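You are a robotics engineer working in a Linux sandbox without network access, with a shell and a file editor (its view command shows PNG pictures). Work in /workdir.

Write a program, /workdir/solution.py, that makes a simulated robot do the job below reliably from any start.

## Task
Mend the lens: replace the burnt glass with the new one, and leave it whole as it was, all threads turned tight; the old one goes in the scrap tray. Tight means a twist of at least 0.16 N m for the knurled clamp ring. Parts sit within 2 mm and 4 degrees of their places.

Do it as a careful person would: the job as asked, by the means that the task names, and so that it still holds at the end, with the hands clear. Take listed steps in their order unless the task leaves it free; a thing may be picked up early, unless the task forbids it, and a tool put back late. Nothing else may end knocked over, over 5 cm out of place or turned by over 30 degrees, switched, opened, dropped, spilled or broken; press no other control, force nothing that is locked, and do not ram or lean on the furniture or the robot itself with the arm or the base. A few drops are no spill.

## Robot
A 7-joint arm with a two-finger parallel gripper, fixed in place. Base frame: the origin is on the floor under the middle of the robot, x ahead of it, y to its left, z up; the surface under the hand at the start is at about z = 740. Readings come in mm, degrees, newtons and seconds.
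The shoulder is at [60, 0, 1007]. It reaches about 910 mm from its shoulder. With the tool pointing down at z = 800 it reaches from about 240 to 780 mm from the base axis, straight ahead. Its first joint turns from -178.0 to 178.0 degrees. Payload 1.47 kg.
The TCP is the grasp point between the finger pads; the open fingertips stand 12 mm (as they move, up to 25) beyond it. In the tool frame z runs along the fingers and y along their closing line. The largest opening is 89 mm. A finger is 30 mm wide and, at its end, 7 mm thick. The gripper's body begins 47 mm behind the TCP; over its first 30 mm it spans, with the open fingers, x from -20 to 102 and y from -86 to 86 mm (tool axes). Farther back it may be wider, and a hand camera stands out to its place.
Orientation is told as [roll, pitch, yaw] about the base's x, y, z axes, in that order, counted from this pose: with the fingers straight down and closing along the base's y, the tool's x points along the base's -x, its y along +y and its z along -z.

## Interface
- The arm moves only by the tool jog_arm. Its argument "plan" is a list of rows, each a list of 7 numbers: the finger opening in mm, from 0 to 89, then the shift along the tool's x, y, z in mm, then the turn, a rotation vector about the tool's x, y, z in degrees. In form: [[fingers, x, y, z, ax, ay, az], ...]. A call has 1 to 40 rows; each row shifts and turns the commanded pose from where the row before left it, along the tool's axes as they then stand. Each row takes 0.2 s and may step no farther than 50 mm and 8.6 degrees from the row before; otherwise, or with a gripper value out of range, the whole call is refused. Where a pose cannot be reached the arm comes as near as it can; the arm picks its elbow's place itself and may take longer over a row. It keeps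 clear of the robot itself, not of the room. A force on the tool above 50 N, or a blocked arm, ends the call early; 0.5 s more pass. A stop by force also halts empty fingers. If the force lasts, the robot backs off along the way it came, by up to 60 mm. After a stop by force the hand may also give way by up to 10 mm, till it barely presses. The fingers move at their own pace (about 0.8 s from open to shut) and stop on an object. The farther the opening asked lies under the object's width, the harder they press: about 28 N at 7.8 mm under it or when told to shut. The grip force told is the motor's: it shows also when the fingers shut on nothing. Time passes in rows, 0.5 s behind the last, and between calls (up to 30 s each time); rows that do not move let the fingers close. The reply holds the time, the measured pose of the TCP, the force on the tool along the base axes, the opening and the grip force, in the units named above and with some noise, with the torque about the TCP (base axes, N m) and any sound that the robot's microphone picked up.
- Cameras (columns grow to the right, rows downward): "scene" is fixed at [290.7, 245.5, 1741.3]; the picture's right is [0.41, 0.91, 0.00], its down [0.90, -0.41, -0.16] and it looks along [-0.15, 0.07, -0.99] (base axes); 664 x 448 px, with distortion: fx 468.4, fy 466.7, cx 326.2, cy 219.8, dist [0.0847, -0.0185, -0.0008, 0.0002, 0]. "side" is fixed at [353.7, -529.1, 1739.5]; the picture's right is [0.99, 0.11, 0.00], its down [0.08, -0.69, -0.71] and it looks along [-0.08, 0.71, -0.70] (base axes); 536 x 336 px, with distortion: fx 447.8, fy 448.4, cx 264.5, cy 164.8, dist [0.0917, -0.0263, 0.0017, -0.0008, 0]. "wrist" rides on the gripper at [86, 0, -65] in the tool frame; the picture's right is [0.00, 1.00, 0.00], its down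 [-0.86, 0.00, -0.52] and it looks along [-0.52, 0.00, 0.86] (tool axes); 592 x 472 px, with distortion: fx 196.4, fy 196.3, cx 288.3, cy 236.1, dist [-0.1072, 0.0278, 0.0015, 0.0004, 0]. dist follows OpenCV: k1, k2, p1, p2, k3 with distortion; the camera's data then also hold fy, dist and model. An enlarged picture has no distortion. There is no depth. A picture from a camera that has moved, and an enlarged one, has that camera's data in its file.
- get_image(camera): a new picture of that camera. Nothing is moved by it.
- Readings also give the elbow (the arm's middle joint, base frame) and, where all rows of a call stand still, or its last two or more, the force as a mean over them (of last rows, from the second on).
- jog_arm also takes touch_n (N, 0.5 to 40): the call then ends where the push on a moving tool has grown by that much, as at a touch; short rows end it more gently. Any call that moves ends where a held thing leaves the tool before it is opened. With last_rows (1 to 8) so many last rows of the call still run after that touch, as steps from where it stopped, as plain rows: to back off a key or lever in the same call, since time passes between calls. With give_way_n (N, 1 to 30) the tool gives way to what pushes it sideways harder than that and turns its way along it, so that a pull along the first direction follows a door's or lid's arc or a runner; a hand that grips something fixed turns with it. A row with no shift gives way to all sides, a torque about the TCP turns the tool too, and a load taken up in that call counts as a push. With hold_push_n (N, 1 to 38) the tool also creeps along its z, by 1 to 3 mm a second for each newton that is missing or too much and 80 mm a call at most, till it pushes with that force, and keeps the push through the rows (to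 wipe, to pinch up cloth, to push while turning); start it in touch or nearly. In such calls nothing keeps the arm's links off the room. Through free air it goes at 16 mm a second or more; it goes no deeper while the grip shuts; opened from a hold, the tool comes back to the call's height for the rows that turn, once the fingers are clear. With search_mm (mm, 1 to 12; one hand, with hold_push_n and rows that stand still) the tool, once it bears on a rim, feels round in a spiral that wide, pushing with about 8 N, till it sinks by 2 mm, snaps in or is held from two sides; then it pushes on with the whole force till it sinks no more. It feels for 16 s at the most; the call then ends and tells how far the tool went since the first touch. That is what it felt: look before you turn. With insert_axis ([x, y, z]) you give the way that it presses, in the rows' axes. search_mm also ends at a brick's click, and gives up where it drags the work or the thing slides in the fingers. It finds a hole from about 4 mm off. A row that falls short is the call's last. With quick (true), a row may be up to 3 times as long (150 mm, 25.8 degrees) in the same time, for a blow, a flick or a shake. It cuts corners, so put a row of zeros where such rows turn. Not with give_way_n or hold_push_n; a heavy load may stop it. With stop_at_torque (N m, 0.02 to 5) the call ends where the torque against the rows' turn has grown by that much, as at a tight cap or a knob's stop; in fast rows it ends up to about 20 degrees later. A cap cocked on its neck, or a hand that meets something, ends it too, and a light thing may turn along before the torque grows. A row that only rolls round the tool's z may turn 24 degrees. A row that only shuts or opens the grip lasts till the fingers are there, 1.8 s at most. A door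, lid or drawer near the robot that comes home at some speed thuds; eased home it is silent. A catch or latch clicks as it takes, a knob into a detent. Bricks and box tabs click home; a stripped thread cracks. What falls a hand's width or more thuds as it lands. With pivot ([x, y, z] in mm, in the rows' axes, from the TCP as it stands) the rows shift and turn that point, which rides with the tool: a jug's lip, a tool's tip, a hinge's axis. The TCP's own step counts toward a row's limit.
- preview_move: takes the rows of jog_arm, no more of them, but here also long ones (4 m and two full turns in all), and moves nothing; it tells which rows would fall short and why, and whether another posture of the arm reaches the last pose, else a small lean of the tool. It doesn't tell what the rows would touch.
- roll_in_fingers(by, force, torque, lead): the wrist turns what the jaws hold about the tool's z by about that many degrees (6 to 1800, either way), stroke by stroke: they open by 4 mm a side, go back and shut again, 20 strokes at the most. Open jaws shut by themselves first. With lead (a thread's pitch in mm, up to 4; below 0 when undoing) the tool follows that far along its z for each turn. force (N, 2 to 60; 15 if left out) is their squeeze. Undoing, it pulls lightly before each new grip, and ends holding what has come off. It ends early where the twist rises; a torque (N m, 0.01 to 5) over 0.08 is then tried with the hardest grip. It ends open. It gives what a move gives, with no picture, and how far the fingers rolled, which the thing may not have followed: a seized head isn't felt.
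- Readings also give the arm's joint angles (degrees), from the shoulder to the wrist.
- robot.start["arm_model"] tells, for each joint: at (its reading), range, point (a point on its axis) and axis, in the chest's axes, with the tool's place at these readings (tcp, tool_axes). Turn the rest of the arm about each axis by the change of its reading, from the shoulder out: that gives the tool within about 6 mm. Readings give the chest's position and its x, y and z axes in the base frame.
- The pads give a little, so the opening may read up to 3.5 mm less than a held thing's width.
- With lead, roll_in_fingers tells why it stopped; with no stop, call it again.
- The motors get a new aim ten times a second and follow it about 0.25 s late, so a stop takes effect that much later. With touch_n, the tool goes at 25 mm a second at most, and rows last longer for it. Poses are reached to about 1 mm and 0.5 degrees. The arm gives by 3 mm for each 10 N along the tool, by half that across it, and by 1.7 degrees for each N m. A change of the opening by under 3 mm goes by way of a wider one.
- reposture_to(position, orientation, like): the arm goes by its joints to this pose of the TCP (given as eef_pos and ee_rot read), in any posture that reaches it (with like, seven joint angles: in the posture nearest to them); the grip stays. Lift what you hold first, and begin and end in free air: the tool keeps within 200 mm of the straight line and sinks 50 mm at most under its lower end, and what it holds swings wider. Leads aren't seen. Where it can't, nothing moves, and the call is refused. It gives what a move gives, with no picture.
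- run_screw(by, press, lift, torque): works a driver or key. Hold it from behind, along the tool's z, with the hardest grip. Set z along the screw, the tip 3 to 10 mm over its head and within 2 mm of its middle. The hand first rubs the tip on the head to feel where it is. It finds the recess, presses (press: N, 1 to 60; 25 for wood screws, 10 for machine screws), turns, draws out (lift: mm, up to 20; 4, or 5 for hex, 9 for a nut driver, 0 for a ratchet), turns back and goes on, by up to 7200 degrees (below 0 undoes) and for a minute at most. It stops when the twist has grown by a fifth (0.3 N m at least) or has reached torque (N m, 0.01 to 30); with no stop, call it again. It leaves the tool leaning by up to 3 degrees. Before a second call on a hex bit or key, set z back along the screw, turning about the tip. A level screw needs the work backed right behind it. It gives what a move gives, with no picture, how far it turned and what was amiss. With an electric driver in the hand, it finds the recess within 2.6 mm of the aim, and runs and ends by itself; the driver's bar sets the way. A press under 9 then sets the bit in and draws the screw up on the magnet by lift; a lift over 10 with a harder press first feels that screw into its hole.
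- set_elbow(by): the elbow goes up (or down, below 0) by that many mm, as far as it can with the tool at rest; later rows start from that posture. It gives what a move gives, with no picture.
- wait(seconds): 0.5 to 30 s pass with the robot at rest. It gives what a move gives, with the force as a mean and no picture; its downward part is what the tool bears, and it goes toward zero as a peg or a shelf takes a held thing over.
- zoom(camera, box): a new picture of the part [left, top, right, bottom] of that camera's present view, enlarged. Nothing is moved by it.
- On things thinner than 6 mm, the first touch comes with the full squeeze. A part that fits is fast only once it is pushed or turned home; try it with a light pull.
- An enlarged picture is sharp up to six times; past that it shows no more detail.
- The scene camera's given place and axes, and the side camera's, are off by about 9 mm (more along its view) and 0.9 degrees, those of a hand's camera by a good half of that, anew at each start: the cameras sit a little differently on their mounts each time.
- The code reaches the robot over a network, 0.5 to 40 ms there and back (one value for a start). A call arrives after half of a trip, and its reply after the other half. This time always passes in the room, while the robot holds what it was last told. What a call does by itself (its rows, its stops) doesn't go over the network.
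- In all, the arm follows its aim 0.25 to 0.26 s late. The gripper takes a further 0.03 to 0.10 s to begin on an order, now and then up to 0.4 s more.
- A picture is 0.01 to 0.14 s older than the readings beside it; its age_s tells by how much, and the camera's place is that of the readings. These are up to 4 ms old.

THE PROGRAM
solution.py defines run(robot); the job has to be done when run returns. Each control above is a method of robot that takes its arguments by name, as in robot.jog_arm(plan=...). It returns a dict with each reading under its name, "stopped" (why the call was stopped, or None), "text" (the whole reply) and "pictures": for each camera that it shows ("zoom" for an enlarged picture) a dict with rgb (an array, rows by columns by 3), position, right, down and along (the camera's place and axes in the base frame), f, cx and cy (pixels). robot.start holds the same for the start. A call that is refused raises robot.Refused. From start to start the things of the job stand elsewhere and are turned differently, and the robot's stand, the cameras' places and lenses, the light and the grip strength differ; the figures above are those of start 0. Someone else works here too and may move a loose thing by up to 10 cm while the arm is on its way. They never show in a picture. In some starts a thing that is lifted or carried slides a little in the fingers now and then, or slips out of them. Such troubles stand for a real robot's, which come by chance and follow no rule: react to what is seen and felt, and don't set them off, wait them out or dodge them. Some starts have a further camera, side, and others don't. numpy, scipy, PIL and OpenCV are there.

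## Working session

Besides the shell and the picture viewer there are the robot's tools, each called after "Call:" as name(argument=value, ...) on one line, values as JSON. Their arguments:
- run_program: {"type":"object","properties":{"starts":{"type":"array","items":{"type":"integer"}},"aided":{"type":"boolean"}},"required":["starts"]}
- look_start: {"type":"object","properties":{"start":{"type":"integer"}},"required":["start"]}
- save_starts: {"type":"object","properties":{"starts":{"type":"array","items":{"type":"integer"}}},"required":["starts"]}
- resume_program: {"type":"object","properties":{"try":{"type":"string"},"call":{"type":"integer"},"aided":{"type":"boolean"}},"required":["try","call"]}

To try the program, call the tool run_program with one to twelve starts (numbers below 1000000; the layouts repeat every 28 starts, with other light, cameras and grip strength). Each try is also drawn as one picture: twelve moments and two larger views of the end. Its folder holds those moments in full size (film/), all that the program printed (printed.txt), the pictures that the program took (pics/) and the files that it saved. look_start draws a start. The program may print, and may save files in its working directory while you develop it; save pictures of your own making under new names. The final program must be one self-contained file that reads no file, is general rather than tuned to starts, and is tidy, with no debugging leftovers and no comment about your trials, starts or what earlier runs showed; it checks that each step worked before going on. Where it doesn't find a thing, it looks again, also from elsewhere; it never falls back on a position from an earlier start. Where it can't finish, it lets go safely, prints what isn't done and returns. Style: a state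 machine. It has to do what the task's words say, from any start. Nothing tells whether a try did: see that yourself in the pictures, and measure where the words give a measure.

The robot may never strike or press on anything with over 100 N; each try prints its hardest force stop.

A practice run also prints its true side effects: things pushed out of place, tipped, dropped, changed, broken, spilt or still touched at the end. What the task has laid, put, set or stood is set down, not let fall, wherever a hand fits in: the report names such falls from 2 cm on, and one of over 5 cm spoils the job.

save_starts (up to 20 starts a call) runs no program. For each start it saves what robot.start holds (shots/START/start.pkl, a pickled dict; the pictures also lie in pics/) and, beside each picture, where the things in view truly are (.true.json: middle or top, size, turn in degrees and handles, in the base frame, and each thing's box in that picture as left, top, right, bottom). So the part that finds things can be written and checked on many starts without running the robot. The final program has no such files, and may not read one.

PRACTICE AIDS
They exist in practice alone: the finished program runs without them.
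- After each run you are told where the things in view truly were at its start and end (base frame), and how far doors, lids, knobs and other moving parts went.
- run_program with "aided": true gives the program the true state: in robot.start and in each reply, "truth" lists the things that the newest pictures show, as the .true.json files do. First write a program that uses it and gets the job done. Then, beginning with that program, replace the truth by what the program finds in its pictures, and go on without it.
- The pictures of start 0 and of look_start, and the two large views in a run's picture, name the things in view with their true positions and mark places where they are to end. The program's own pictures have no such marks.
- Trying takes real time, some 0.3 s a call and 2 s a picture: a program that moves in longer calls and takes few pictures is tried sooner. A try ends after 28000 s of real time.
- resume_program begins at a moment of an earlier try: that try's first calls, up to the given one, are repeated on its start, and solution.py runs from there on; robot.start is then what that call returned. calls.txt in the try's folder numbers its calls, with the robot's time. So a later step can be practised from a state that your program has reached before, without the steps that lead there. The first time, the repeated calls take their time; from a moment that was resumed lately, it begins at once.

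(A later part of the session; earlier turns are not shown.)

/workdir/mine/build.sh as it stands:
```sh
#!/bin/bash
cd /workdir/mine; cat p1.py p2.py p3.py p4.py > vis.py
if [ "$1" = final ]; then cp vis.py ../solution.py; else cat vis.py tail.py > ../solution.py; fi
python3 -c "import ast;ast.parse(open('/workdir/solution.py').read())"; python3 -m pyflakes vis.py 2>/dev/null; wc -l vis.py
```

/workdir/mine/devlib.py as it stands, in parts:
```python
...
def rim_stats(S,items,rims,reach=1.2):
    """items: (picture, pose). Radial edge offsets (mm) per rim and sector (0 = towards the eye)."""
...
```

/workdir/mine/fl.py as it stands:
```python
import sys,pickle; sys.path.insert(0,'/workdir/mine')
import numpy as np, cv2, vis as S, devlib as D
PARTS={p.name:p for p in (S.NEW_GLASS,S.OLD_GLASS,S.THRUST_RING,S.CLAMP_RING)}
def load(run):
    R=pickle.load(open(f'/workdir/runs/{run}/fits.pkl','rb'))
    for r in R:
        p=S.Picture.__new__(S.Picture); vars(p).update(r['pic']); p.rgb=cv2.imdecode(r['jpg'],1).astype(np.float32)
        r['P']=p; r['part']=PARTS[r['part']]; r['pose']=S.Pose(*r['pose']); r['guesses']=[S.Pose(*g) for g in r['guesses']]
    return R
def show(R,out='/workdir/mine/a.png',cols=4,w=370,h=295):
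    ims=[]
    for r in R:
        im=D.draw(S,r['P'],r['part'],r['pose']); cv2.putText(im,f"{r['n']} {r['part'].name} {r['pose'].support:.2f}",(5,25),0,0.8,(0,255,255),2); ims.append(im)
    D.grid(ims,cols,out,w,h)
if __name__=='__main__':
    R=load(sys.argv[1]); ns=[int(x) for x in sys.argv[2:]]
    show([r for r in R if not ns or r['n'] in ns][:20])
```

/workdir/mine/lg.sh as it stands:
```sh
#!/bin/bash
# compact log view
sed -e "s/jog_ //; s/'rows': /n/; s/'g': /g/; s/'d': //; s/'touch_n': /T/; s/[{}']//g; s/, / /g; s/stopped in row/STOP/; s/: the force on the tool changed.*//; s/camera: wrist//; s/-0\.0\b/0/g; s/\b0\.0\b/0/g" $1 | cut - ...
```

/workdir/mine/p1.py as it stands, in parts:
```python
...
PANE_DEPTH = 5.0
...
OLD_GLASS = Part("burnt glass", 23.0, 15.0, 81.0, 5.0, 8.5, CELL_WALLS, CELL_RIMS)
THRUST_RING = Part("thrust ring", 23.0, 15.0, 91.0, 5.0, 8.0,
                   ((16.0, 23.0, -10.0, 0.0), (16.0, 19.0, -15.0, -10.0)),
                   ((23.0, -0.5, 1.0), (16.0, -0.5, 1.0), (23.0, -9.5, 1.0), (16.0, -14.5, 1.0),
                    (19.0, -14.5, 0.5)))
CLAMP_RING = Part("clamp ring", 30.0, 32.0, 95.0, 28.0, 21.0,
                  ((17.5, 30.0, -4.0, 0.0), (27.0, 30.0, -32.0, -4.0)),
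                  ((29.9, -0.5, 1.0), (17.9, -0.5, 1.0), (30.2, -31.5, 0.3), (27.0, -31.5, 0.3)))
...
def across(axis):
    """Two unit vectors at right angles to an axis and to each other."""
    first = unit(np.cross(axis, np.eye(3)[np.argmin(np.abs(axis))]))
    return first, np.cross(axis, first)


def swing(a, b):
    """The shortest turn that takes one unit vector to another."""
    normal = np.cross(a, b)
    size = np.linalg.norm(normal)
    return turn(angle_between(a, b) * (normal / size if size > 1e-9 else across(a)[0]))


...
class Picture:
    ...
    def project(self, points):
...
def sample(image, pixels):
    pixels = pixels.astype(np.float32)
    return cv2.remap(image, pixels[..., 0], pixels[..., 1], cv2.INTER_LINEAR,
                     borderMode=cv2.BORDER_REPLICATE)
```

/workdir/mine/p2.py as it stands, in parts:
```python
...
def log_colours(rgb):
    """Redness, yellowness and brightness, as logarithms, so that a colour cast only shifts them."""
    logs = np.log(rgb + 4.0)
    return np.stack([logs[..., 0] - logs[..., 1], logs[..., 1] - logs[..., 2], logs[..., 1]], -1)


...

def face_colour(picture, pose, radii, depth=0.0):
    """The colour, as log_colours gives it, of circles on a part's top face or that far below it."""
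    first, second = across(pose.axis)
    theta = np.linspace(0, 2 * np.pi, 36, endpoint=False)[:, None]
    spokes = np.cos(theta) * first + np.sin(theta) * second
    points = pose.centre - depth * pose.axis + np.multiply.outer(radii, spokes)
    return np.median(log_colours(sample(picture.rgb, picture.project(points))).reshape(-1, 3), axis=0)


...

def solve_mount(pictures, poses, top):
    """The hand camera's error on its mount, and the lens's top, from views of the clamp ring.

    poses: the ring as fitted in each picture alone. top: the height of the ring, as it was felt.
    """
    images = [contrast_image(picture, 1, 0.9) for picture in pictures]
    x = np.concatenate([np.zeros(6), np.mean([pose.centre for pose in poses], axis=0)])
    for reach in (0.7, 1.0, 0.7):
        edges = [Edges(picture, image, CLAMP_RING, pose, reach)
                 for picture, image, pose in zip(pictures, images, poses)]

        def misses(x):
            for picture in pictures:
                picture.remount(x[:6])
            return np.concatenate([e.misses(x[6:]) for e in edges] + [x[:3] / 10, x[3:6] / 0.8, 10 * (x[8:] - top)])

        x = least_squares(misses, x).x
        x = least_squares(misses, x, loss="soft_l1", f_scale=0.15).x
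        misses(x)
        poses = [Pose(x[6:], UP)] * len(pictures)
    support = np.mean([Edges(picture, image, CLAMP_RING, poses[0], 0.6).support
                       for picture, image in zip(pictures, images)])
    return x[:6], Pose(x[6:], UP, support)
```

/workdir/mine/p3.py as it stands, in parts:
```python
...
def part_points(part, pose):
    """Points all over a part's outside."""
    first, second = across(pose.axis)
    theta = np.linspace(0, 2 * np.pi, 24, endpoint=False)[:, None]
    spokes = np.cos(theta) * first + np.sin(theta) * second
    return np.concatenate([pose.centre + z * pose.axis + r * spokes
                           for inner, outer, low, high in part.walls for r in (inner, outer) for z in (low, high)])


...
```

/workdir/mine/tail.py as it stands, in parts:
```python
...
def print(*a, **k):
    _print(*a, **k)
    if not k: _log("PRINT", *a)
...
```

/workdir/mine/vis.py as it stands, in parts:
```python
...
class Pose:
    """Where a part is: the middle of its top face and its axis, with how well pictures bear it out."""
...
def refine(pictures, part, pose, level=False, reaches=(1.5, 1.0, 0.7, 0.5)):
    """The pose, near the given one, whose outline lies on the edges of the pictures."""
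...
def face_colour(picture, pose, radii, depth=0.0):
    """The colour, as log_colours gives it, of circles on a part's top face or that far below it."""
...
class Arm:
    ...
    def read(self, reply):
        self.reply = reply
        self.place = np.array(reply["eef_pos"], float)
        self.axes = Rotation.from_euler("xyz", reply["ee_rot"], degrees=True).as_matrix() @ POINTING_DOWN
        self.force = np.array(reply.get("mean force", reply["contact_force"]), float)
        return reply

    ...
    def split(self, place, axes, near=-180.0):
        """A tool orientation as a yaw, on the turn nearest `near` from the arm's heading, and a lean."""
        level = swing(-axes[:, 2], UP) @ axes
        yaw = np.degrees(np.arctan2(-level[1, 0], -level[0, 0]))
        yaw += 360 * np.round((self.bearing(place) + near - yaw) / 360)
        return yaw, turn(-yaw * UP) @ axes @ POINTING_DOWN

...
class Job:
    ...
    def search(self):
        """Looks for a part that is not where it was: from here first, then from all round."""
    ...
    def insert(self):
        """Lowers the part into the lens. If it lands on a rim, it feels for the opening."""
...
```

```bash
cd /workdir/mine && cat > t2.py <<'E'
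import sys,glob,os; sys.path.insert(0,'/workdir/mine')
import numpy as np, vis as S, fl
rows=[]
for d in sorted(glob.glob('/workdir/runs/01[2-9]*')):
    run=os.path.basename(d)
    if not os.path.exists(d+'/fits.pkl'): continue
    for r in fl.load(run):
        p,part,pose=r['P'],r['part'],r['pose']
        rim=S.face_colour(p,pose,[part.radius-2.5,part.radius-1.5])
        spot,pane=(S.face_colour(p,pose,x,5) for x in ([1,2,3],[8,10,12]))
        T=r['truth']; e=np.linalg.norm(pose.centre-pose.axis*part.height/2-T['centre']) if T else -1
        rows.append((part.name,run,r['n'],pose.support,e,r['held'],*rim,pane[2]-spot[2],pane[0]+pane[1]-spot[0]-spot[1],pane[0]+pane[1]-rim[0]-rim[1],pane[2]-rim[2],spot[2]-rim[2]))
import pickle; pickle.dump(rows,open('/tmp/rows.pkl','wb'))
for name in ('burnt glass','new glass','thrust ring','clamp ring'):
    v=np.array([r[3:] for r in rows if r[0]==name and r[3]>0.45],float)
    print(name,len(v))
    for q in (0,5,50,95,100): print('  ',q,np.round(np.percentile(v,q,axis=0),2))
for r in rows:
    if r[1]=='014_start41' and r[0]=='burnt glass': print(r[:3],np.round(np.array(r[3:],float),2))
E
python3 t2.py
```

```text
burnt glass 104
   0 [ 0.65  0.09  0.   -0.04 -0.02  4.71  0.44  0.04  0.2  -0.9  -1.63]
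   5 [ 0.77  0.32  0.   -0.04 -0.    4.87  0.47  0.1   0.28 -0.87 -1.51]
   50 [ 0.85  0.61  0.    0.03  0.08  5.15  0.68  0.41  0.54 -0.54 -1.26]
   95 [ 0.88  1.13  1.    0.11  0.17  5.56  0.99  0.49  0.67 -0.37 -1.16]
   100 [ 0.9   3.24  1.    0.12  0.2   5.56  1.27  0.52  0.69 -0.23 -1.04]
new glass 87
   0 [ 0.77  0.13  0.   -0.01  0.02  4.77 -1.94 -0.2  -0.18 -1.77 -1.76]
   5 [ 0.85  0.35  0.    0.    0.03  4.84 -0.6  -0.16 -0.14 -1.61 -1.48]
   50 [ 0.91  0.88  0.    0.05  0.12  5.07 -0.07 -0.    0.15 -0.88 -0.88]
   95 [ 0.98  2.75  1.    0.11  0.18  5.39  0.18  0.07  0.3  -0.64 -0.12]
   100 [ 1.    3.85  1.    0.12  0.2   5.55  0.3   0.19  0.34 -0.43  0.17]
thrust ring 127
   0 [ 0.77  0.08  0.   -0.74  0.42  4.32 -1.11 -0.5   0.08 -1.41 -1.46]
   5 [ 0.84  0.28  0.   -0.73  0.45  4.38 -0.85 -0.26  0.23 -1.2  -1.34]
   50 [ 0.92  0.75  0.   -0.66  0.54  4.74 -0.11  0.03  0.78 -0.68 -0.53]
   95 [ 0.98  1.29  1.   -0.53  0.6   5.02  0.97  0.18  0.85  0.18  0.49]
   100 [ 0.99  1.6   1.   -0.46  0.61  5.1   1.18  0.44  0.86  0.27  0.64]
clamp ring 277
   0 [ 0.52  0.01  0.   -0.02 -0.02  3.25 -1.07 -0.5  -0.05 -1.63 -1.36]
   5 [ 0.77  0.34  0.    0.    0.02  3.46 -0.95 -0.26  0.02 -0.78 -0.86]
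   50 [ 0.84  3.56  0.    0.06  0.11  3.72 -0.27 -0.03  0.42 -0.06  0.49]
   95 [ 0.9  10.32  1.    0.12  0.18  4.24  0.13  0.09  0.64  0.8   0.93]
   100 [ 0.91 12.47  1.    0.15  0.21  4.46  0.84  0.14  0.97  0.84  0.96]
('burnt glass', '014_start41', 101) [ 0.82  0.88  0.    0.03  0.08  5.04  0.72  0.42  0.54 -0.51 -1.23]
('burnt glass', '014_start41', 112) [ 0.84  0.88  1.   -0.01  0.02  5.31  0.86  0.5   0.67 -0.68 -1.54]
('burnt glass', '014_start41', 118) [ 0.82  0.44  0.   -0.04 -0.01  5.54  0.49  0.09  0.29 -0.83 -1.32]
('burnt glass', '014_start41', 119) [ 0.83  0.52  0.   -0.03  0.    5.55  0.46  0.13  0.3  -0.76 -1.22]
('burnt glass', '014_start41', 123) [ 0.74  1.65  0.   -0.    0.    5.55  0.61  0.44  0.65 -0.82 -1.43]
('burnt glass', '014_start41', 126) [ 0.85  0.32  0.   -0.04 -0.01  5.54  0.51  0.09  0.3  -0.87 -1.38]
('burnt glass', '014_start41', 127) [ 0.83  0.41  0.   -0.02  0.    5.56  0.48  0.11  0.28 -0.8  -1.28]
('burnt glass', '014_start41', 131) [ 0.73  0.43  0.   -0.02  0.    5.5   0.61  0.44  0.67 -0.84 -1.45]
('burnt glass', '014_start41', 134) [ 0.81  0.32  0.   -0.01  0.    5.56  0.5   0.3   0.48 -0.87 -1.37]
('burnt glass', '014_start41', 144) [ 0.83  0.56  1.   -0.01  0.02  5.33  0.85  0.5   0.68 -0.66 -1.51]
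('burnt glass', '014_start41', 150) [ 0.85  0.61  0.    0.    0.    5.56  0.49  0.13  0.28 -0.77 -1.26]
('burnt glass', '014_start41', 151) [ 0.82  0.6   0.   -0.04 -0.01  5.54  0.47  0.17  0.36 -0.79 -1.26]
('burnt glass', '014_start41', 155) [ 0.77  0.8   0.   -0.02  0.01  5.42  0.62  0.45  0.67 -0.83 -1.45]
('burnt glass', '014_start41', 158) [ 0.87  0.58  0.   -0.03  0.    5.56  0.62  0.37  0.6  -0.89 -1.51]
('burnt glass', '014_start41', 168) [ 0.83  0.6   1.   -0.01  0.02  5.36  0.85  0.5   0.67 -0.66 -1.51]
('burnt glass', '014_start41', 174) [ 0.85  0.48  0.   -0.01  0.    5.56  0.47  0.04  0.2  -0.8  -1.27]
('burnt glass', '014_start41', 175) [ 0.82  0.61  0.    0.    0.    5.56  0.44  0.08  0.22 -0.73 -1.17]
('burnt glass', '014_start41', 179) [ 0.78  0.74  0.   -0.01  0.01  5.54  0.61  0.45  0.65 -0.83 -1.44]
('burnt glass', '014_start41', 182) [ 0.86  0.45  0.   -0.03  0.    5.55  0.65  0.4   0.63 -0.89 -1.54]
('burnt glass', '014_start41', 189) [ 0.85  0.75  1.   -0.01  0.02  5.33  0.84  0.48  0.66 -0.66 -1.5 ]
('burnt glass', '014_start41', 195) [ 0.84  0.4   0.   -0.04 -0.02  5.49  0.5   0.11  0.32 -0.84 -1.34]
('burnt glass', '014_start41', 196) [ 0.81  0.59  0.   -0.03  0.    5.56  0.47  0.12  0.29 -0.78 -1.24]
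('burnt glass', '014_start41', 200) [ 0.77  1.05  0.   -0.02  0.01  5.52  0.61  0.44  0.66 -0.83 -1.44]
('burnt glass', '014_start41', 203) [ 0.86  0.55  0.   -0.04 -0.    5.55  0.61  0.35  0.59 -0.9  -1.51]
('burnt glass', '014_start41', 211) [ 0.84  0.69  1.   -0.01  0.02  5.26  0.86  0.5   0.67 -0.63 -1.5 ]
('burnt glass', '014_start41', 217) [ 0.84  0.31  0.    0.    0.    5.56  0.48  0.06  0.21 -0.73 -1.21]
('burnt glass', '014_start41', 218) [ 0.83  0.49  0.   -0.03  0.    5.55  0.46  0.08  0.25 -0.75 -1.22]
('burnt glass', '014_start41', 222) [ 0.74  0.52  0.   -0.02  0.01  5.49  0.62  0.44  0.67 -0.83 -1.45]
('burnt glass', '014_start41', 225) [ 0.82  0.09  0.   -0.04 -0.02  5.48  0.51  0.32  0.54 -0.89 -1.4 ]
('burnt glass', '014_start41', 232) [ 0.84  0.86  1.   -0.01  0.02  5.3   0.85  0.49  0.66 -0.62 -1.47]
('burnt glass', '014_start41', 238) [ 0.83  0.45  0.   -0.01  0.    5.56  0.5   0.31  0.48 -0.85 -1.35]
('burnt glass', '014_start41', 365) [ 0.85  1.14  0.    0.03  0.09  5.15  0.67  0.43  0.53 -0.54 -1.21]
```

```bash
cd /workdir/mine && python3 fl.py 014_start41 101 112 118 123 158 174 238 365
```

```text
(no output)
```

View /workdir/mine/a.png

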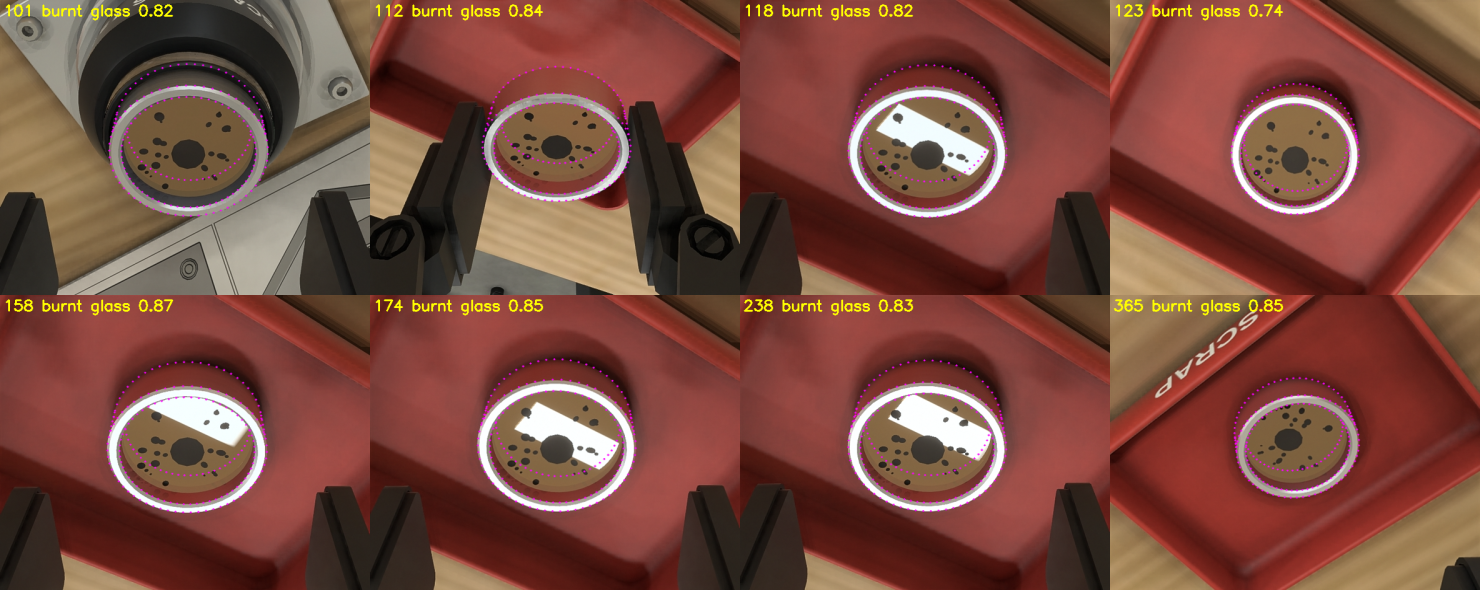

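```bash
cd /workdir/mine && cat > t3.py <<'E'
import sys,glob,os,re; sys.path.insert(0,'/workdir/mine')
import numpy as np, vis as S, fl, devlib as D
items={'seated':[], 'held':[], 'bench':[]}
for d in sorted(glob.glob('/workdir/runs/01[2-9]*')):
    run=os.path.basename(d)
    if not os.path.exists(d+'/fits.pkl'): continue
    lens=np.array(re.search(r'LENS \[(.*?)\]',open(d+'/log.txt').read())[1].split(),float)
    u=round(((lens[0]+lens[1])/2**.5-495)/50)*50+495; v=round(((lens[1]-lens[0])/2**.5-30)/50)*50+30
    true=np.array([(u-v)/2**.5,(u+v)/2**.5,740.])
    R=[r for r in fl.load(run) if r['part'] is S.THRUST_RING and r['pose'].support>0.6]
    r=R[0]
    e=r['pose'].centre-(lens+91*S.UP); ax=r['tcp'][1]
    print(run,'lens err',np.round(lens-true,2),'first fit - seat (tool)',np.round(ax.T@e,2),'tilt vec',np.round(np.degrees(ax.T@r['pose'].axis)[:2],1),'| last', np.round(R[-1]['tcp'][1].T@(R[-1]['pose'].centre-lens-91*S.UP),2), 'truth',np.round(R[-1]['tcp'][1].T@(np.array(R[-1]['truth']['centre'])-true-83.5*S.UP),1))
    items['seated'].append((r['P'],S.Pose(lens+91*S.UP,S.UP)))
D.rim_stats(S,items['seated'],[(23,0),(23,-.5),(16,0),(16,-.5),(23,-9.5),(23,-10),(16,-14.5),(16,-15),(16,-10)])
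E
python3 t3.py; python3 fl.py 014_start40 $(grep -B1 'FIT thrust' ../runs/014_start40/log.txt | grep zoom | awk '{print $1}')
```

```text
012_start28 lens err [ 0.05 -0.05 -0.1 ] first fit - seat (tool) [ 0.58  0.16 -0.46] tilt vec [0.3 0.4] | last [-0.41 -0.37 -0.08] truth [-1.3 -0.4 -0.5]
013_start29 lens err [-0.03  0.09  0.1 ] first fit - seat (tool) [-0.02 -0.24 -0.49] tilt vec [ 0.7 -0. ] | last [-0.31 -0.04 -0.3 ] truth [-0.3  0.3 -0.5]
013_start30 lens err [-0.09 -0.01  0.1 ] first fit - seat (tool) [ 0.55 -0.02 -0.25] tilt vec [-0.1  0.1] | last [ 1.12 -0.68 -0.4 ] truth [ 0.7 -0.8 -0.5]
013_start31 lens err [-0.06  0.03 -0.4 ] first fit - seat (tool) [ 0.23 -0.12 -0.43] tilt vec [0.2 0.4] | last [ 0.7  -1.25 -0.39] truth [ 0.2 -1.4 -0.5]
013_start32 lens err [ 0.22 -0.09  0.  ] first fit - seat (tool) [ 0.69 -0.06 -0.3 ] tilt vec [ 0.3 -0.1] | last [ 0.    0.45 -0.24] truth [-0.2  0.9 -0.5]
013_start33 lens err [ 0.13 -0.03 -0.2 ] first fit - seat (tool) [ 0.79  0.28 -0.41] tilt vec [0.3 0.3] | last [-0.21 -0.67 -0.22] truth [-0.8 -0.6 -0.5]
013_start34 lens err [0.29 0.   0.  ] first fit - seat (tool) [ 0.42  0.05 -0.26] tilt vec [ 0.6 -0.2] | last [ 1.    0.41 -0.11] truth [ 0.9  0.7 -0.5]
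013_start35 lens err [ 0.11 -0.08  0.1 ] first fit - seat (tool) [ 0.42 -0.   -0.11] tilt vec [0.4 0.2] | last [-0.55  0.29 -0.67] truth [-1.8  0.3 -0.5]
013_start36 lens err [ 0.   -0.04  0.2 ] first fit - seat (tool) [ 0.4   0.23 -0.66] tilt vec [ 0.1 -0.3] | last [-0.08  0.07 -0.77] truth [-0.6 -0.1 -0.5]
014_start37 lens err [ 0.11  0.08 -0.1 ] first fit - seat (tool) [ 0.56  0.05 -0.31] tilt vec [ 0.7 -0.4] | last [ 0.14  0.02 -0.41] truth [-0.1  0.6 -0.5]
014_start38 lens err [-0.02  0.06 -0.1 ] first fit - seat (tool) [ 0.62 -0.26 -0.47] tilt vec [ 0.6 -0.1] | last [-0.57 -0.25 -0.45] truth [-0.5 -0.  -0.5]
014_start39 lens err [-0.08  0.02  0.1 ] first fit - seat (tool) [ 0.41  0.13 -0.43] tilt vec [0.5 0.5] | last [ 0.6  -0.32 -0.74] truth [-0.6 -0.9 -0.5]
014_start40 lens err [-0.02 -0.01  0.3 ] first fit - seat (tool) [ 0.49 -0.   -0.56] tilt vec [0.  0.2] | last [-0.64 -0.32 -0.67] truth [-1.4 -0.7 -0.5]
014_start41 lens err [0.06 0.02 0.  ] first fit - seat (tool) [ 0.48  0.13 -0.43] tilt vec [0.2 0.1] | last [ 0.05 -0.17 -0.43] truth [ 0.  -0.1 -0.5]
014_start56 lens err [-0.03 -0.02  0.1 ] first fit - seat (tool) [ 0.44 -0.06 -0.31] tilt vec [0.4 0.1] | last [ 0.65 -0.42 -0.46] truth [ 0.1 -0.1 -0.5]
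014_start57 lens err [ 0.03 -0.07  0.  ] first fit - seat (tool) [ 0.41  0.11 -0.38] tilt vec [0.7 0.1] | last [ 0.02 -0.4  -0.4 ] truth [-0.1 -0.4 -0.5]
014_start58 lens err [0.09 0.03 0.1 ] first fit - seat (tool) [ 0.69 -0.12 -0.66] tilt vec [-0.1 -0.1] | last [ 0.19 -0.1  -0.76] truth [-0.5 -0.2 -0.5]
014_start59 lens err [-0.05  0.12  0.  ] first fit - seat (tool) [ 0.75 -0.11 -0.43] tilt vec [ 0.4 -0.3] | last [ 0.97 -0.16 -1.14] truth [-0.1 -0.4 -0.5]
014_start60 lens err [0.06 0.01 0.  ] first fit - seat (tool) [ 0.3   0.14 -0.09] tilt vec [ 0.2 -0.2] | last [-0.11 -0.14 -0.15] truth [-0.9 -0.2 -0.5]
014_start61 lens err [0.11 0.01 0.  ] first fit - seat (tool) [ 0.55  0.12 -0.61] tilt vec [0.  0.1] | last [ 0.16 -0.44 -0.5 ] truth [-0.8 -0.6 -0.5]
014_start62 lens err [0.14 0.08 0.1 ] first fit - seat (tool) [ 0.63  0.07 -0.64] tilt vec [-0.1 -0.1] | last [ 0.1  -0.57 -0.79] truth [-0.7 -0.5 -0.5]
(23, 0) +0.50±0.21/10 +0.45±0.33/8 +0.10±0.27/22 -0.25±0.32/19 -0.50±0.35/22 -0.60±0.51/23
(23, -0.5) +0.30±0.21/10 +0.30±0.38/8 +0.15±0.24/22 -0.05±0.22/19 -0.10±0.31/22 -0.15±0.40/23
(16, 0) +0.75±0.27/16 +0.50±0.42/20 +0.20±0.39/26 -0.05±0.26/21 -0.30±0.21/18 -0.45±0.22/19
(16, -0.5) +0.45±0.23/16 +0.35±0.43/20 +0.20±0.46/27 +0.15±0.24/20 +0.05±0.20/19 +0.00±0.22/18
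(23, -9.5) +0.30±0.36/45 +0.55±0.34/42 +0.40±0.30/51 +0.45±0.77/1 -0.90±0.51/9 +0.40±0.44/17
(23, -10) +0.10±0.36/45 +0.45±0.37/42 +0.45±0.31/52 +0.48±0.75/1 -0.77±0.54/13 +0.75±0.51/16
(16, -14.5) +0.05±0.51/10 +0.80±0.61/2 -0.52±0.73/1 +0.10±0.44/45 +0.00±0.39/34 -0.10±0.32/31
(16, -15) -0.20±0.52/10 +0.75±0.63/3 -0.60±0.71/1 +0.25±0.50/46 +0.30±0.47/35 +0.25±0.36/31
(16, -10) +0.90±0.70/1 +0.05±0.69/1 -0.80±0.46/15 -0.25±0.65/11 -0.15±0.30/8 -0.20±0.36/9
```

View /workdir/mine/a.png

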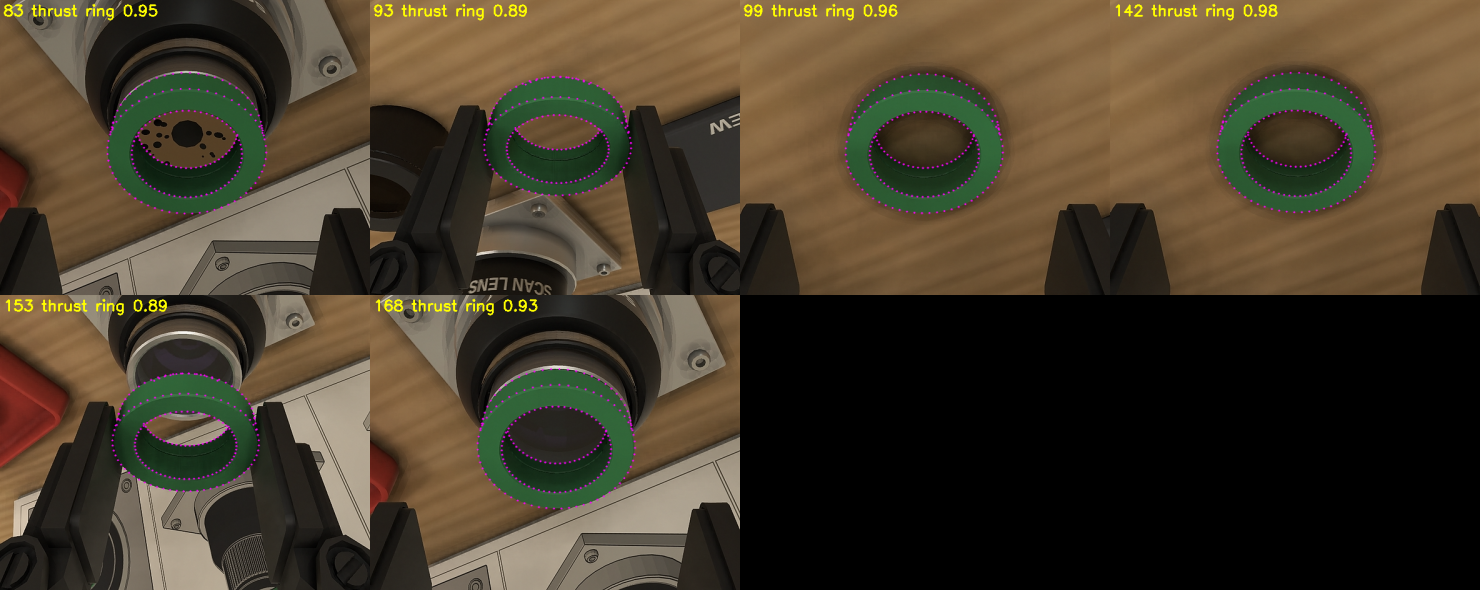

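```bash
cd /workdir/mine && cat > t4.py <<'E'
import sys,glob,os,re; sys.path.insert(0,'/workdir/mine')
import numpy as np, vis as S, fl, devlib as D, dataclasses
data={S.THRUST_RING:[],S.OLD_GLASS:[]}; held={S.THRUST_RING:[],S.OLD_GLASS:[],S.NEW_GLASS:[],S.CLAMP_RING:[]}; flat={S.THRUST_RING:[],S.NEW_GLASS:[],S.CLAMP_RING:[]}
for d in sorted(glob.glob('/workdir/runs/01[2-9]*')):
    run=os.path.basename(d)
    if not os.path.exists(d+'/fits.pkl'): continue
    lens=np.array(re.search(r'LENS \[(.*?)\]',open(d+'/log.txt').read())[1].split(),float)
    u=round(((lens[0]+lens[1])/2**.5-495)/50)*50+495; v=round(((lens[1]-lens[0])/2**.5-30)/50)*50+30
    true=np.array([(u-v)/2**.5,(u+v)/2**.5,740.])
    A=[r for r in fl.load(run) if r['pose'].support>0.6]
    for part in data:
        r=[r for r in A if r['part'] is part][0]
        if r['pose'].tilt<2: data[part].append((r,lens))
    for r in A:
        if r['held']: held[r['part']].append(r)
        elif r['part'] in flat and r['pose'].centre[2]<780: flat[r['part']].append((r,lens))
def test(part,rims):
    q=dataclasses.replace(part,rims=rims); E=[]
    for r,lens in data.get(part,[]):
        pose=S.refine([r['P']],q,r['pose']); ax=r['tcp'][1]
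        E.append([*(ax.T@(pose.centre-lens-part.seat*S.UP)),*np.degrees(ax.T@pose.axis)[:2],pose.support])
    if E: print(' seated',np.round(np.mean(E,0),2),'sd',np.round(np.std(E,0),2))
    E=[]
    for r in held[part]:
        pose=S.refine([r['P']],q,r['pose']); p,ax=r['tcp']
        e=[*(ax.T@(pose.centre-p)),*np.degrees(ax.T@pose.axis)[:2],pose.support]
        if abs(e[3])<3: E.append(e)
    print(' held  ',np.round(np.median(E,0),2),'sd',np.round(np.std(E,0),2))
    E=[]
    for r,lens in flat.get(part,[]):
        pose=S.refine([r['P']],q,r['pose']); ax=r['tcp'][1]
        E.append([pose.centre[2]-lens[2]-part.height,*np.degrees(ax.T@pose.axis)[:2],pose.support])
    if E: print(' flat  ',np.round(np.median(E,0),2),'sd',np.round(np.std(E,0),2))
if __name__=='__main__':
    for part in held: print(part.name); test(part,part.rims)
    for rims in (((23.15,-.5,1),(16.2,-.5,1),(23.3,-9.7,1),(16.1,-14.5,1),(19,-14.5,.5)),((23.1,-.6,1),(16.2,-.6,1),(23.35,-9.6,1),(16.1,-14.5,1),(19,-14.5,.5)),((23.2,-.5,1),(16.2,-.5,1),(23.4,-9.5,1),(16.1,-14.4,1),(19,-14.5,.5))):
        print(rims); test(S.THRUST_RING,rims)
    D.rim_stats(S,[(r['P'],S.Pose(l+81*S.UP,S.UP)) for r,l in data[S.OLD_GLASS]],[(23,-.5),(19.5,-.5)])
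E
python3 t4.py
```

```text
thrust ring
 seated [ 0.49  0.02 -0.4   0.31  0.02  0.95] sd [0.18 0.14 0.18 0.26 0.24 0.02]
 held   [ 0.3   0.03 16.34  0.19  0.04  0.89] sd [0.38 0.12 0.7  0.18 0.23 0.03]
 flat   [0.25 0.28 0.04 0.97] sd [0.15 0.32 0.35 0.02]
burnt glass
 seated [ 0.46 -0.02  0.1   0.33  0.08  0.84] sd [0.35 0.41 0.2  0.25 0.26 0.02]
 held   [ 2.800e-01  5.000e-02  1.542e+01  5.300e-01 -1.000e-02  8.500e-01] sd [0.53 0.11 0.59 0.33 0.26 0.02]
new glass
 held   [ 0.02  0.04 15.3  -0.03  0.15  0.89] sd [0.5  0.13 0.52 0.4  0.46 0.02]
 flat   [-0.24  0.32 -0.11  0.93] sd [2.56 5.71 3.74 0.04]
clamp ring
 held   [-0.22  0.04  0.2   0.27  0.02  0.84] sd [0.46 0.15 1.53 0.32 0.21 0.02]
 flat   [-0.25  0.48  0.07  0.81] sd [0.25 0.49 0.31 0.05]
((23.15, -0.5, 1), (16.2, -0.5, 1), (23.3, -9.7, 1), (16.1, -14.5, 1), (19, -14.5, 0.5))
 seated [0.03 0.01 0.29 0.15 0.02 0.94] sd [0.2  0.15 0.17 0.25 0.21 0.02]
 held   [-6.600e-01  1.000e-02  1.728e+01  2.600e-01 -1.000e-02  9.000e-01] sd [0.44 0.12 0.69 0.21 0.25 0.04]
 flat   [-0.71  0.29  0.04  0.97] sd [0.2  0.32 0.34 0.03]
((23.1, -0.6, 1), (16.2, -0.6, 1), (23.35, -9.6, 1), (16.1, -14.5, 1), (19, -14.5, 0.5))
 seated [0.15 0.01 0.03 0.05 0.03 0.94] sd [0.18 0.15 0.15 0.24 0.22 0.02]
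 held   [-5.300e-01  1.000e-02  1.699e+01  2.100e-01 -2.000e-02  9.000e-01] sd [0.39 0.12 0.73 0.27 0.24 0.04]
 flat   [-0.34  0.18  0.05  0.97] sd [0.16 0.31 0.33 0.03]
((23.2, -0.5, 1), (16.2, -0.5, 1), (23.4, -9.5, 1), (16.1, -14.4, 1), (19, -14.5, 0.5))
 seated [-0.09  0.01  0.45  0.07  0.02  0.94] sd [0.23 0.15 0.18 0.25 0.22 0.02]
 held   [-8.20e-01  1.00e-02  1.73e+01  2.00e-01  0.00e+00  8.90e-01] sd [0.39 0.12 0.74 0.26 0.25 0.04]
 flat   [-0.89  0.19  0.04  0.96] sd [0.2  0.32 0.35 0.02]
(23, -0.5) +0.40±0.35/54 +0.40±0.39/53 +0.20±0.43/79 -0.25±0.46/21 -0.35±0.43/23 -0.35±0.48/23
(19.5, -0.5) +0.75±0.33/34 +0.80±0.33/27 +0.15±0.47/40 -0.20±0.41/48 -0.40±0.39/43 -0.50±0.36/50
```

```bash
cd /workdir/mine && cat > t5.py <<'E'
from t4 import *
from scipy.spatial.transform import Rotation
def closes(run):
    out=[]
    for l in open(f'/workdir/runs/{run}/log.txt'):
        m=re.match(r"\s+(\d+) jog_ \{'rows': 4, 'g': 0.0, 'd': \[0.0, 0.0, 0.0, 0.0, 0.0, 0.0\]\}.* p\[(.*?)\] r\[(.*?)\]",l)
        if m: out.append((int(m[1]),np.array(m[2].split(','),float),Rotation.from_euler('xyz',np.array(m[3].split(','),float),degrees=True).as_matrix()@S.POINTING_DOWN))
    return out
items={S.THRUST_RING:[],S.OLD_GLASS:[]}
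for d in sorted(glob.glob('/workdir/runs/01[2-9]*')):
    run=os.path.basename(d)
    lens=np.array(re.search(r'LENS \[(.*?)\]',open(d+'/log.txt').read())[1].split(),float)
    A=[r for r in fl.load(run) if r['pose'].support>0.6 and r['held']]; C=closes(run)
    for part in items:
        r=[r for r in A if r['part'] is part][0]
        n,p,ax=[c for c in C if c[0]<r['n']][-1]
        items[part].append((r,ax.T@(lens+part.seat*S.UP-p)))
def t(part,rims):
    q=dataclasses.replace(part,rims=rims); E=[]
    for r,h in items[part]:
        pose=S.refine([r['P']],q,r['pose']); p,ax=r['tcp']; E.append(ax.T@(pose.centre-p)-h)
    print(part.name,'held - predicted',np.round(np.median(E,0),2),np.round(np.std(E,0),2))
t(S.OLD_GLASS,S.OLD_GLASS.rims); t(S.THRUST_RING,S.THRUST_RING.rims)
for rims in (((23.05,-.6,1),(16.15,-.6,1),(23.25,-9.6,1),(16.1,-14.5,1),(19,-14.5,.5)),((23.1,-.6,1),(16.1,-.6,1),(23.2,-9.5,1),(16.1,-14.5,1),(19,-14.5,.5))):
    t(S.THRUST_RING,rims); test(S.THRUST_RING,rims)
E
python3 t5.py
```

```text
burnt glass held - predicted [0.21 0.04 0.29] [0.46 0.28 0.66]
thrust ring held - predicted [ 0.35  0.04 -0.24] [0.21 0.32 0.17]
thrust ring held - predicted [-0.23  0.03  0.3 ] [0.24 0.32 0.22]
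 seated [ 0.36  0.01 -0.26  0.03  0.04  0.94] sd [0.18 0.15 0.16 0.24 0.21 0.02]
 held   [-0.29  0.02 16.76  0.19 -0.    0.89] sd [0.39 0.12 0.71 0.24 0.24 0.04]
 flat   [-0.07  0.15  0.07  0.97] sd [0.15 0.31 0.34 0.03]
thrust ring held - predicted [-0.08  0.05  0.09] [0.22 0.32 0.18]
 seated [ 0.22  0.02 -0.12  0.03  0.04  0.94] sd [0.22 0.14 0.18 0.23 0.24 0.01]
 held   [-0.12  0.02 16.6   0.03  0.    0.88] sd [0.36 0.12 0.71 0.2  0.24 0.04]
 flat   [-0.2   0.12  0.07  0.97] sd [0.16 0.32 0.34 0.03]
```

```bash
cd /workdir/mine && python3 - <<'E'
import re
s=open('p1.py').read()
s=s.replace('''((23.0, -0.5, 1.0), (16.0, -0.5, 1.0), (23.0, -9.5, 1.0), (16.0, -14.5, 1.0),
                    (19.0, -14.5, 0.5)))''','''((23.1, -0.6, 1.0), (16.1, -0.6, 1.0), (23.2, -9.5, 1.0), (16.1, -14.5, 1.0),
                    (19.0, -14.5, 0.5)))''')
open('p1.py','w').write(s)
s=open('p2.py').read()
a=s.index('def face_colour('); b=s.index('def solve_mount')
s=s[:a]+'''def face_colours(picture, pose, radii, depth=0.0):
    """The colours, as log_colours gives them, along circles on a part's top face or that far below it."""
    points = pose.centre - depth * pose.axis + np.multiply.outer(radii, spokes(pose.axis, 36))
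    return log_colours(sample(picture.rgb, picture.project(points))).reshape(-1, 3)


def looks_burnt(picture, pose):
    """Whether the pane of a glass at that pose is amber round a black spot, where no lamp is mirrored in it."""
    spot = np.median(face_colours(picture, pose, [1, 2, 3], PANE_DEPTH), axis=0)
    red, yellow, bright = (face_colours(picture, pose, [7, 9, 11, 13], PANE_DEPTH) - spot).T
    return np.mean((bright > 0.3) & (red + yellow > 0.25)) > 0.25


def looks_like(part, picture, pose):
    """Whether the thing at that pose has the colours of the part."""
    red, _, bright = np.median(face_colours(picture, pose, [part.radius - 2.5, part.radius - 1.5]), axis=0)
    if part is THRUST_RING:
        return red < -0.3
    if part is CLAMP_RING:
        return abs(red) < 0.3 and bright < 4.8
    return abs(red) < 0.3 and bright > 4.3 and looks_burnt(picture, pose) == (part is OLD_GLASS)


'''+s[b:]
open('p2.py','w').write(s)
s=open('p1.py').read()
s=s.replace('''def swing(a, b):''','''def spokes(axis, count):
    """Unit vectors evenly spread round an axis."""
    first, second = across(axis)
    theta = np.linspace(0, 2 * np.pi, count, endpoint=False)[:, None]
    return np.cos(theta) * first + np.sin(theta) * second


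def swing(a, b):''')
open('p1.py','w').write(s)
s=open('p3.py').read()
s=s.replace('''    first, second = across(pose.axis)
    theta = np.linspace(0, 2 * np.pi, 24, endpoint=False)[:, None]
    spokes = np.cos(theta) * first + np.sin(theta) * second
    return np.concatenate([pose.centre + z * pose.axis + r * spokes
''','''    return np.concatenate([pose.centre + z * pose.axis + r * spokes(pose.axis, 24)
''')
open('p3.py','w').write(s)
E
./build.sh; cat > t2.py <<'E'
import sys,glob,os; sys.path.insert(0,'/workdir/mine')
import numpy as np, vis as S, fl
rows=[]
for d in sorted(glob.glob('/workdir/runs/01[2-9]*')):
    run=os.path.basename(d)
    if not os.path.exists(d+'/fits.pkl'): continue
    for r in fl.load(run):
        p,part,pose=r['P'],r['part'],r['pose']
        if 'glass' not in part.name: continue
        spot=np.median(S.face_colours(p,pose,[1,2,3],5),0); red,y,b=(S.face_colours(p,pose,[7,9,11,13],5)-spot).T
        rows.append((part.name,run,r['n'],pose.support,np.mean((b>.3)&(red+y>.25)),S.looks_like(part,p,pose)))
for name in ('burnt glass','new glass'):
    v=np.array([r[3:] for r in rows if r[0]==name and r[3]>0.45],float)
    print(name,len(v),np.round(np.percentile(v[:,1],[0,2,5,50,95,98,100]),2),v[:,2].mean())
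print([r for r in rows if r[3]<0.6])
E
python3 t2.py
```

```text
1325 vis.py
burnt glass 104 [0.37 0.39 0.4  0.85 0.89 0.91 0.92] 1.0
new glass 87 [0.   0.   0.   0.   0.   0.11 0.25] 1.0
[('new glass', '013_start33', 23, np.float64(0.1691935147376771), np.float64(0.0), np.False_), ('new glass', '013_start33', 24, np.float64(0.18391641569018705), np.float64(0.0), np.False_), ('new glass', '014_start61', 23, np.float64(0.16626090705844251), np.float64(0.0), np.True_), ('new glass', '014_start61', 24, np.float64(0.2564517616731189), np.float64(0.0), np.True_), ('new glass', '014_start61', 25, np.float64(0.0008028353220363415), np.float64(0.0), np.True_), ('new glass', '014_start61', 26, np.float64(0.0010577564325807323), np.float64(0.0), np.True_), ('new glass', '014_start61', 29, np.float64(0.026544053855921835), np.float64(0.0), np.True_), ('new glass', '014_start61', 30, np.float64(0.01929357683775208), np.float64(0.0), np.True_), ('new glass', '014_start61', 31, np.float64(0.39941279826773596), np.float64(0.0), np.False_), ('new glass', '014_start61', 32, np.float64(0.0030774283983188975), np.float64(0.0), np.True_)]
```

```bash
cd /workdir/mine && cat >> t2.py <<'E'
sel=[r for r in rows if r[0]=='new glass' and r[3]>.45 and r[4]>0.05]+[r for r in rows if r[1]=='014_start61' and r[2] in (23,24,31,33,34,35,36,37)]
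print(sel)
fl.show([[x for x in fl.load(r[1]) if x['n']==r[2]][0] for r in sel][:8])
E
python3 t2.py | tail -1; ./lg.sh ../runs/014_start61/log.txt 150 | sed -n 25,60p
```

```text
[('new glass', '013_start29', 145, np.float64(0.904032611566731), np.float64(0.22916666666666666), np.True_), ('new glass', '013_start31', 153, np.float64(0.9121825572722815), np.float64(0.06944444444444445), np.True_), ('new glass', '014_start37', 134, np.float64(0.9251096334566311), np.float64(0.25), np.True_), ('new glass', '014_start61', 23, np.float64(0.16626090705844251), np.float64(0.0), np.True_), ('new glass', '014_start61', 24, np.float64(0.2564517616731189), np.float64(0.0), np.True_), ('new glass', '014_start61', 31, np.float64(0.39941279826773596), np.float64(0.0), np.False_), ('new glass', '014_start61', 35, np.float64(0.9187096087946057), np.float64(0.0), np.True_)]
  16 n2 g46.0 [0 0 0 0 0 0] t22.3 p[364.7 405.8 880.6] r[0.2 -0.1 143.3] F[0.11 0 -0.06] Mz0.07 w46.1 g0.1 j7 79.4 
  17 n1 g46.0 [-0.6 -0.2 4.3 0 0 0] t23.0 p[364.6 405.7 876.3] r[0.2 -0.1 143.3] F[0 -0.1 0.1] Mz-0.07 w46.1 g0.1 j7 79.1 
  18 T3.0 n29 g46.0 [0 -0.1 28.0 0 0 0] t27.9 p[364.5 405.2 858.8] r[0.2 -0.1 143.3] F[0.7 -0.8 -0.2] Mz-0.03 w46.1 g0.1 j7 77.4 STOP 22
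  19 n1 g46.0 [0 0.1 -25.0 0 0 0] t28.6 p[364.9 404.9 883.0] r[0.1 -0.1 143.3] F[0.1 -0.6 0.3] Mz0.0 w46.1 g0.1 j7 79.1 
  20 n2 g89.0 [0 0 0 0 0 0] t29.9 p[365.2 405.0 883.3] r[0.1 -0.1 143.3] F[0.07 -0.13 0.06] Mz-0.02 w88.9 g0.0 j7 79.1 
    LENS [364.27 406.6  740.  ] mount [ 0.32 -2.6   1.76  0.26 -0.13 -0.4 ]
STATE survey clamp ring ASIDE cpu 6
  21 n34 g89.0 [-36.7 -18.7 -141.6 -0.1 0.3 -240.0] t37.5 p[302.6 328.2 1026.0] r[-0.1 0.2 23.1] F[-0.05 -0.16 -0.09] Mz0.02 w88.9 g0.0 j7 -138.4 
  22 get_image 
  23 zoom  box: [29 179 128 258]
    FIT new glass top [507.79 -26.55 765.94] tilt 19.0 sup 0.17 like True dguess [-38.5  24.9  10.9] cpu 0.4 err [  67.9 -426.     4.8] ttilt 17
  24 zoom  box: [54 204 152 282]
    FIT new glass top [523.78  46.32 798.88] tilt 28.5 sup 0.26 like True dguess [-68.5  49.7  43.9] cpu 0.4 err [  83.3 -352.1   38.3] ttilt 17
  25 zoom  box: [42 233 141 311]
    FIT new glass top [689.49 -29.59 757.82] tilt 14.0 sup 0.00 like True dguess [-14.8  11.8   2.8] cpu 0.4 err [ 250.2 -429.3   -3.5] ttilt 17
  26 zoom  box: [54 246 153 325]
    FIT new glass top [741.55 -29.74 758.35] tilt 13.9 sup 0.00 like True dguess [ -0.7 -14.3   3.3] cpu 0.4 err [ 302.3 -429.5   -2.9] ttilt 17
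  27 n13 g89.0 [-21.8 99.6 95.8 -0.2 -0.1 60.0] t46.1 p[333.1 429.8 930.5] r[0 0 -36.9] F[-0.6 0.4 -0.9] Mz-0.04 w88.9 g0.1 j7 -93.3 
  28 get_image 
  29 zoom  box: [242 343 341 422]
    FIT new glass top [732.9  130.09 753.76] tilt 11.8 sup 0.03 like True dguess [-47.4  21.5  -1.2] cpu 0.5 err [ 293.5 -270.3   -7.6] ttilt 17
  30 zoom  box: [233 347 331 426]
    FIT new glass top [822.61  61.16 759.04] tilt 14.5 sup 0.02 like True dguess [34.3 -7.4  4. ] cpu 0.5 err [ 383.2 -338.6   -2.2] ttilt 17
  31 zoom  box: [210 330 309 409]
    FIT new glass top [499.12 258.42 849.44] tilt 21.0 sup 0.40 like False dguess [-165.1  169.8   94.4] cpu 0.5 err [  59.2 -140.7   88.4] ttilt 17
  32 zoom  box: [213 345 311 423]
    FIT new glass top [771.3    9.63 757.61] tilt 14.4 sup 0.00 like True dguess [ 31.  -23.    2.6] cpu 0.4 err [ 332.  -390.1   -3.7] ttilt 17
  33 n26 g89.0 [-3.3 50.1 0.5 0 0 180.0] t56.9 p[395.0 382.7 929.5] r[-0.1 0.3 143.1] F[-0.11 0.34 -0.02] Mz0.02 w88.9 g0.1 j7 64.8 
  34 get_image 
  35 zoom  box: [201 136 309 222]
    FIT new glass top [440.83 401.16 760.28] tilt 16.8 sup 0.92 like True dguess [0.6 0.6 5.3] cpu 0.3 err [ 0.7  0.3 -0.9] ttilt 17
    BENCH (plate ([364.0 407.0] 46.5)) (card ([512.0 532.0] 45.0)) (tray ([508.0 201.0] 123.0)) (pad ([232.0 509.0] 45.0))
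STATE approach clamp ring ASIDE cpu 19
  36 n2 g74.0 [0 0 0 0 0 0] t61.0 p[394.9 382.7 929.5] r[-0.1 0.3 143.1] F[0.01 0.21 -0.13] Mz0.04 w74.0 g0.1 j7 64.8 
  37 n7 g74.0 [-38.7 3.1 43.0 -0.1 -0.3 15.0] t63.0 p[365.7 405.7 887.7] r[0.1 -0.2 128.1] F[-0.1 -0.6 -0.5] Mz0.03 w74.0 g0.1 j7 78.7 
  38 zoom  box: [208 187 368 315]
```

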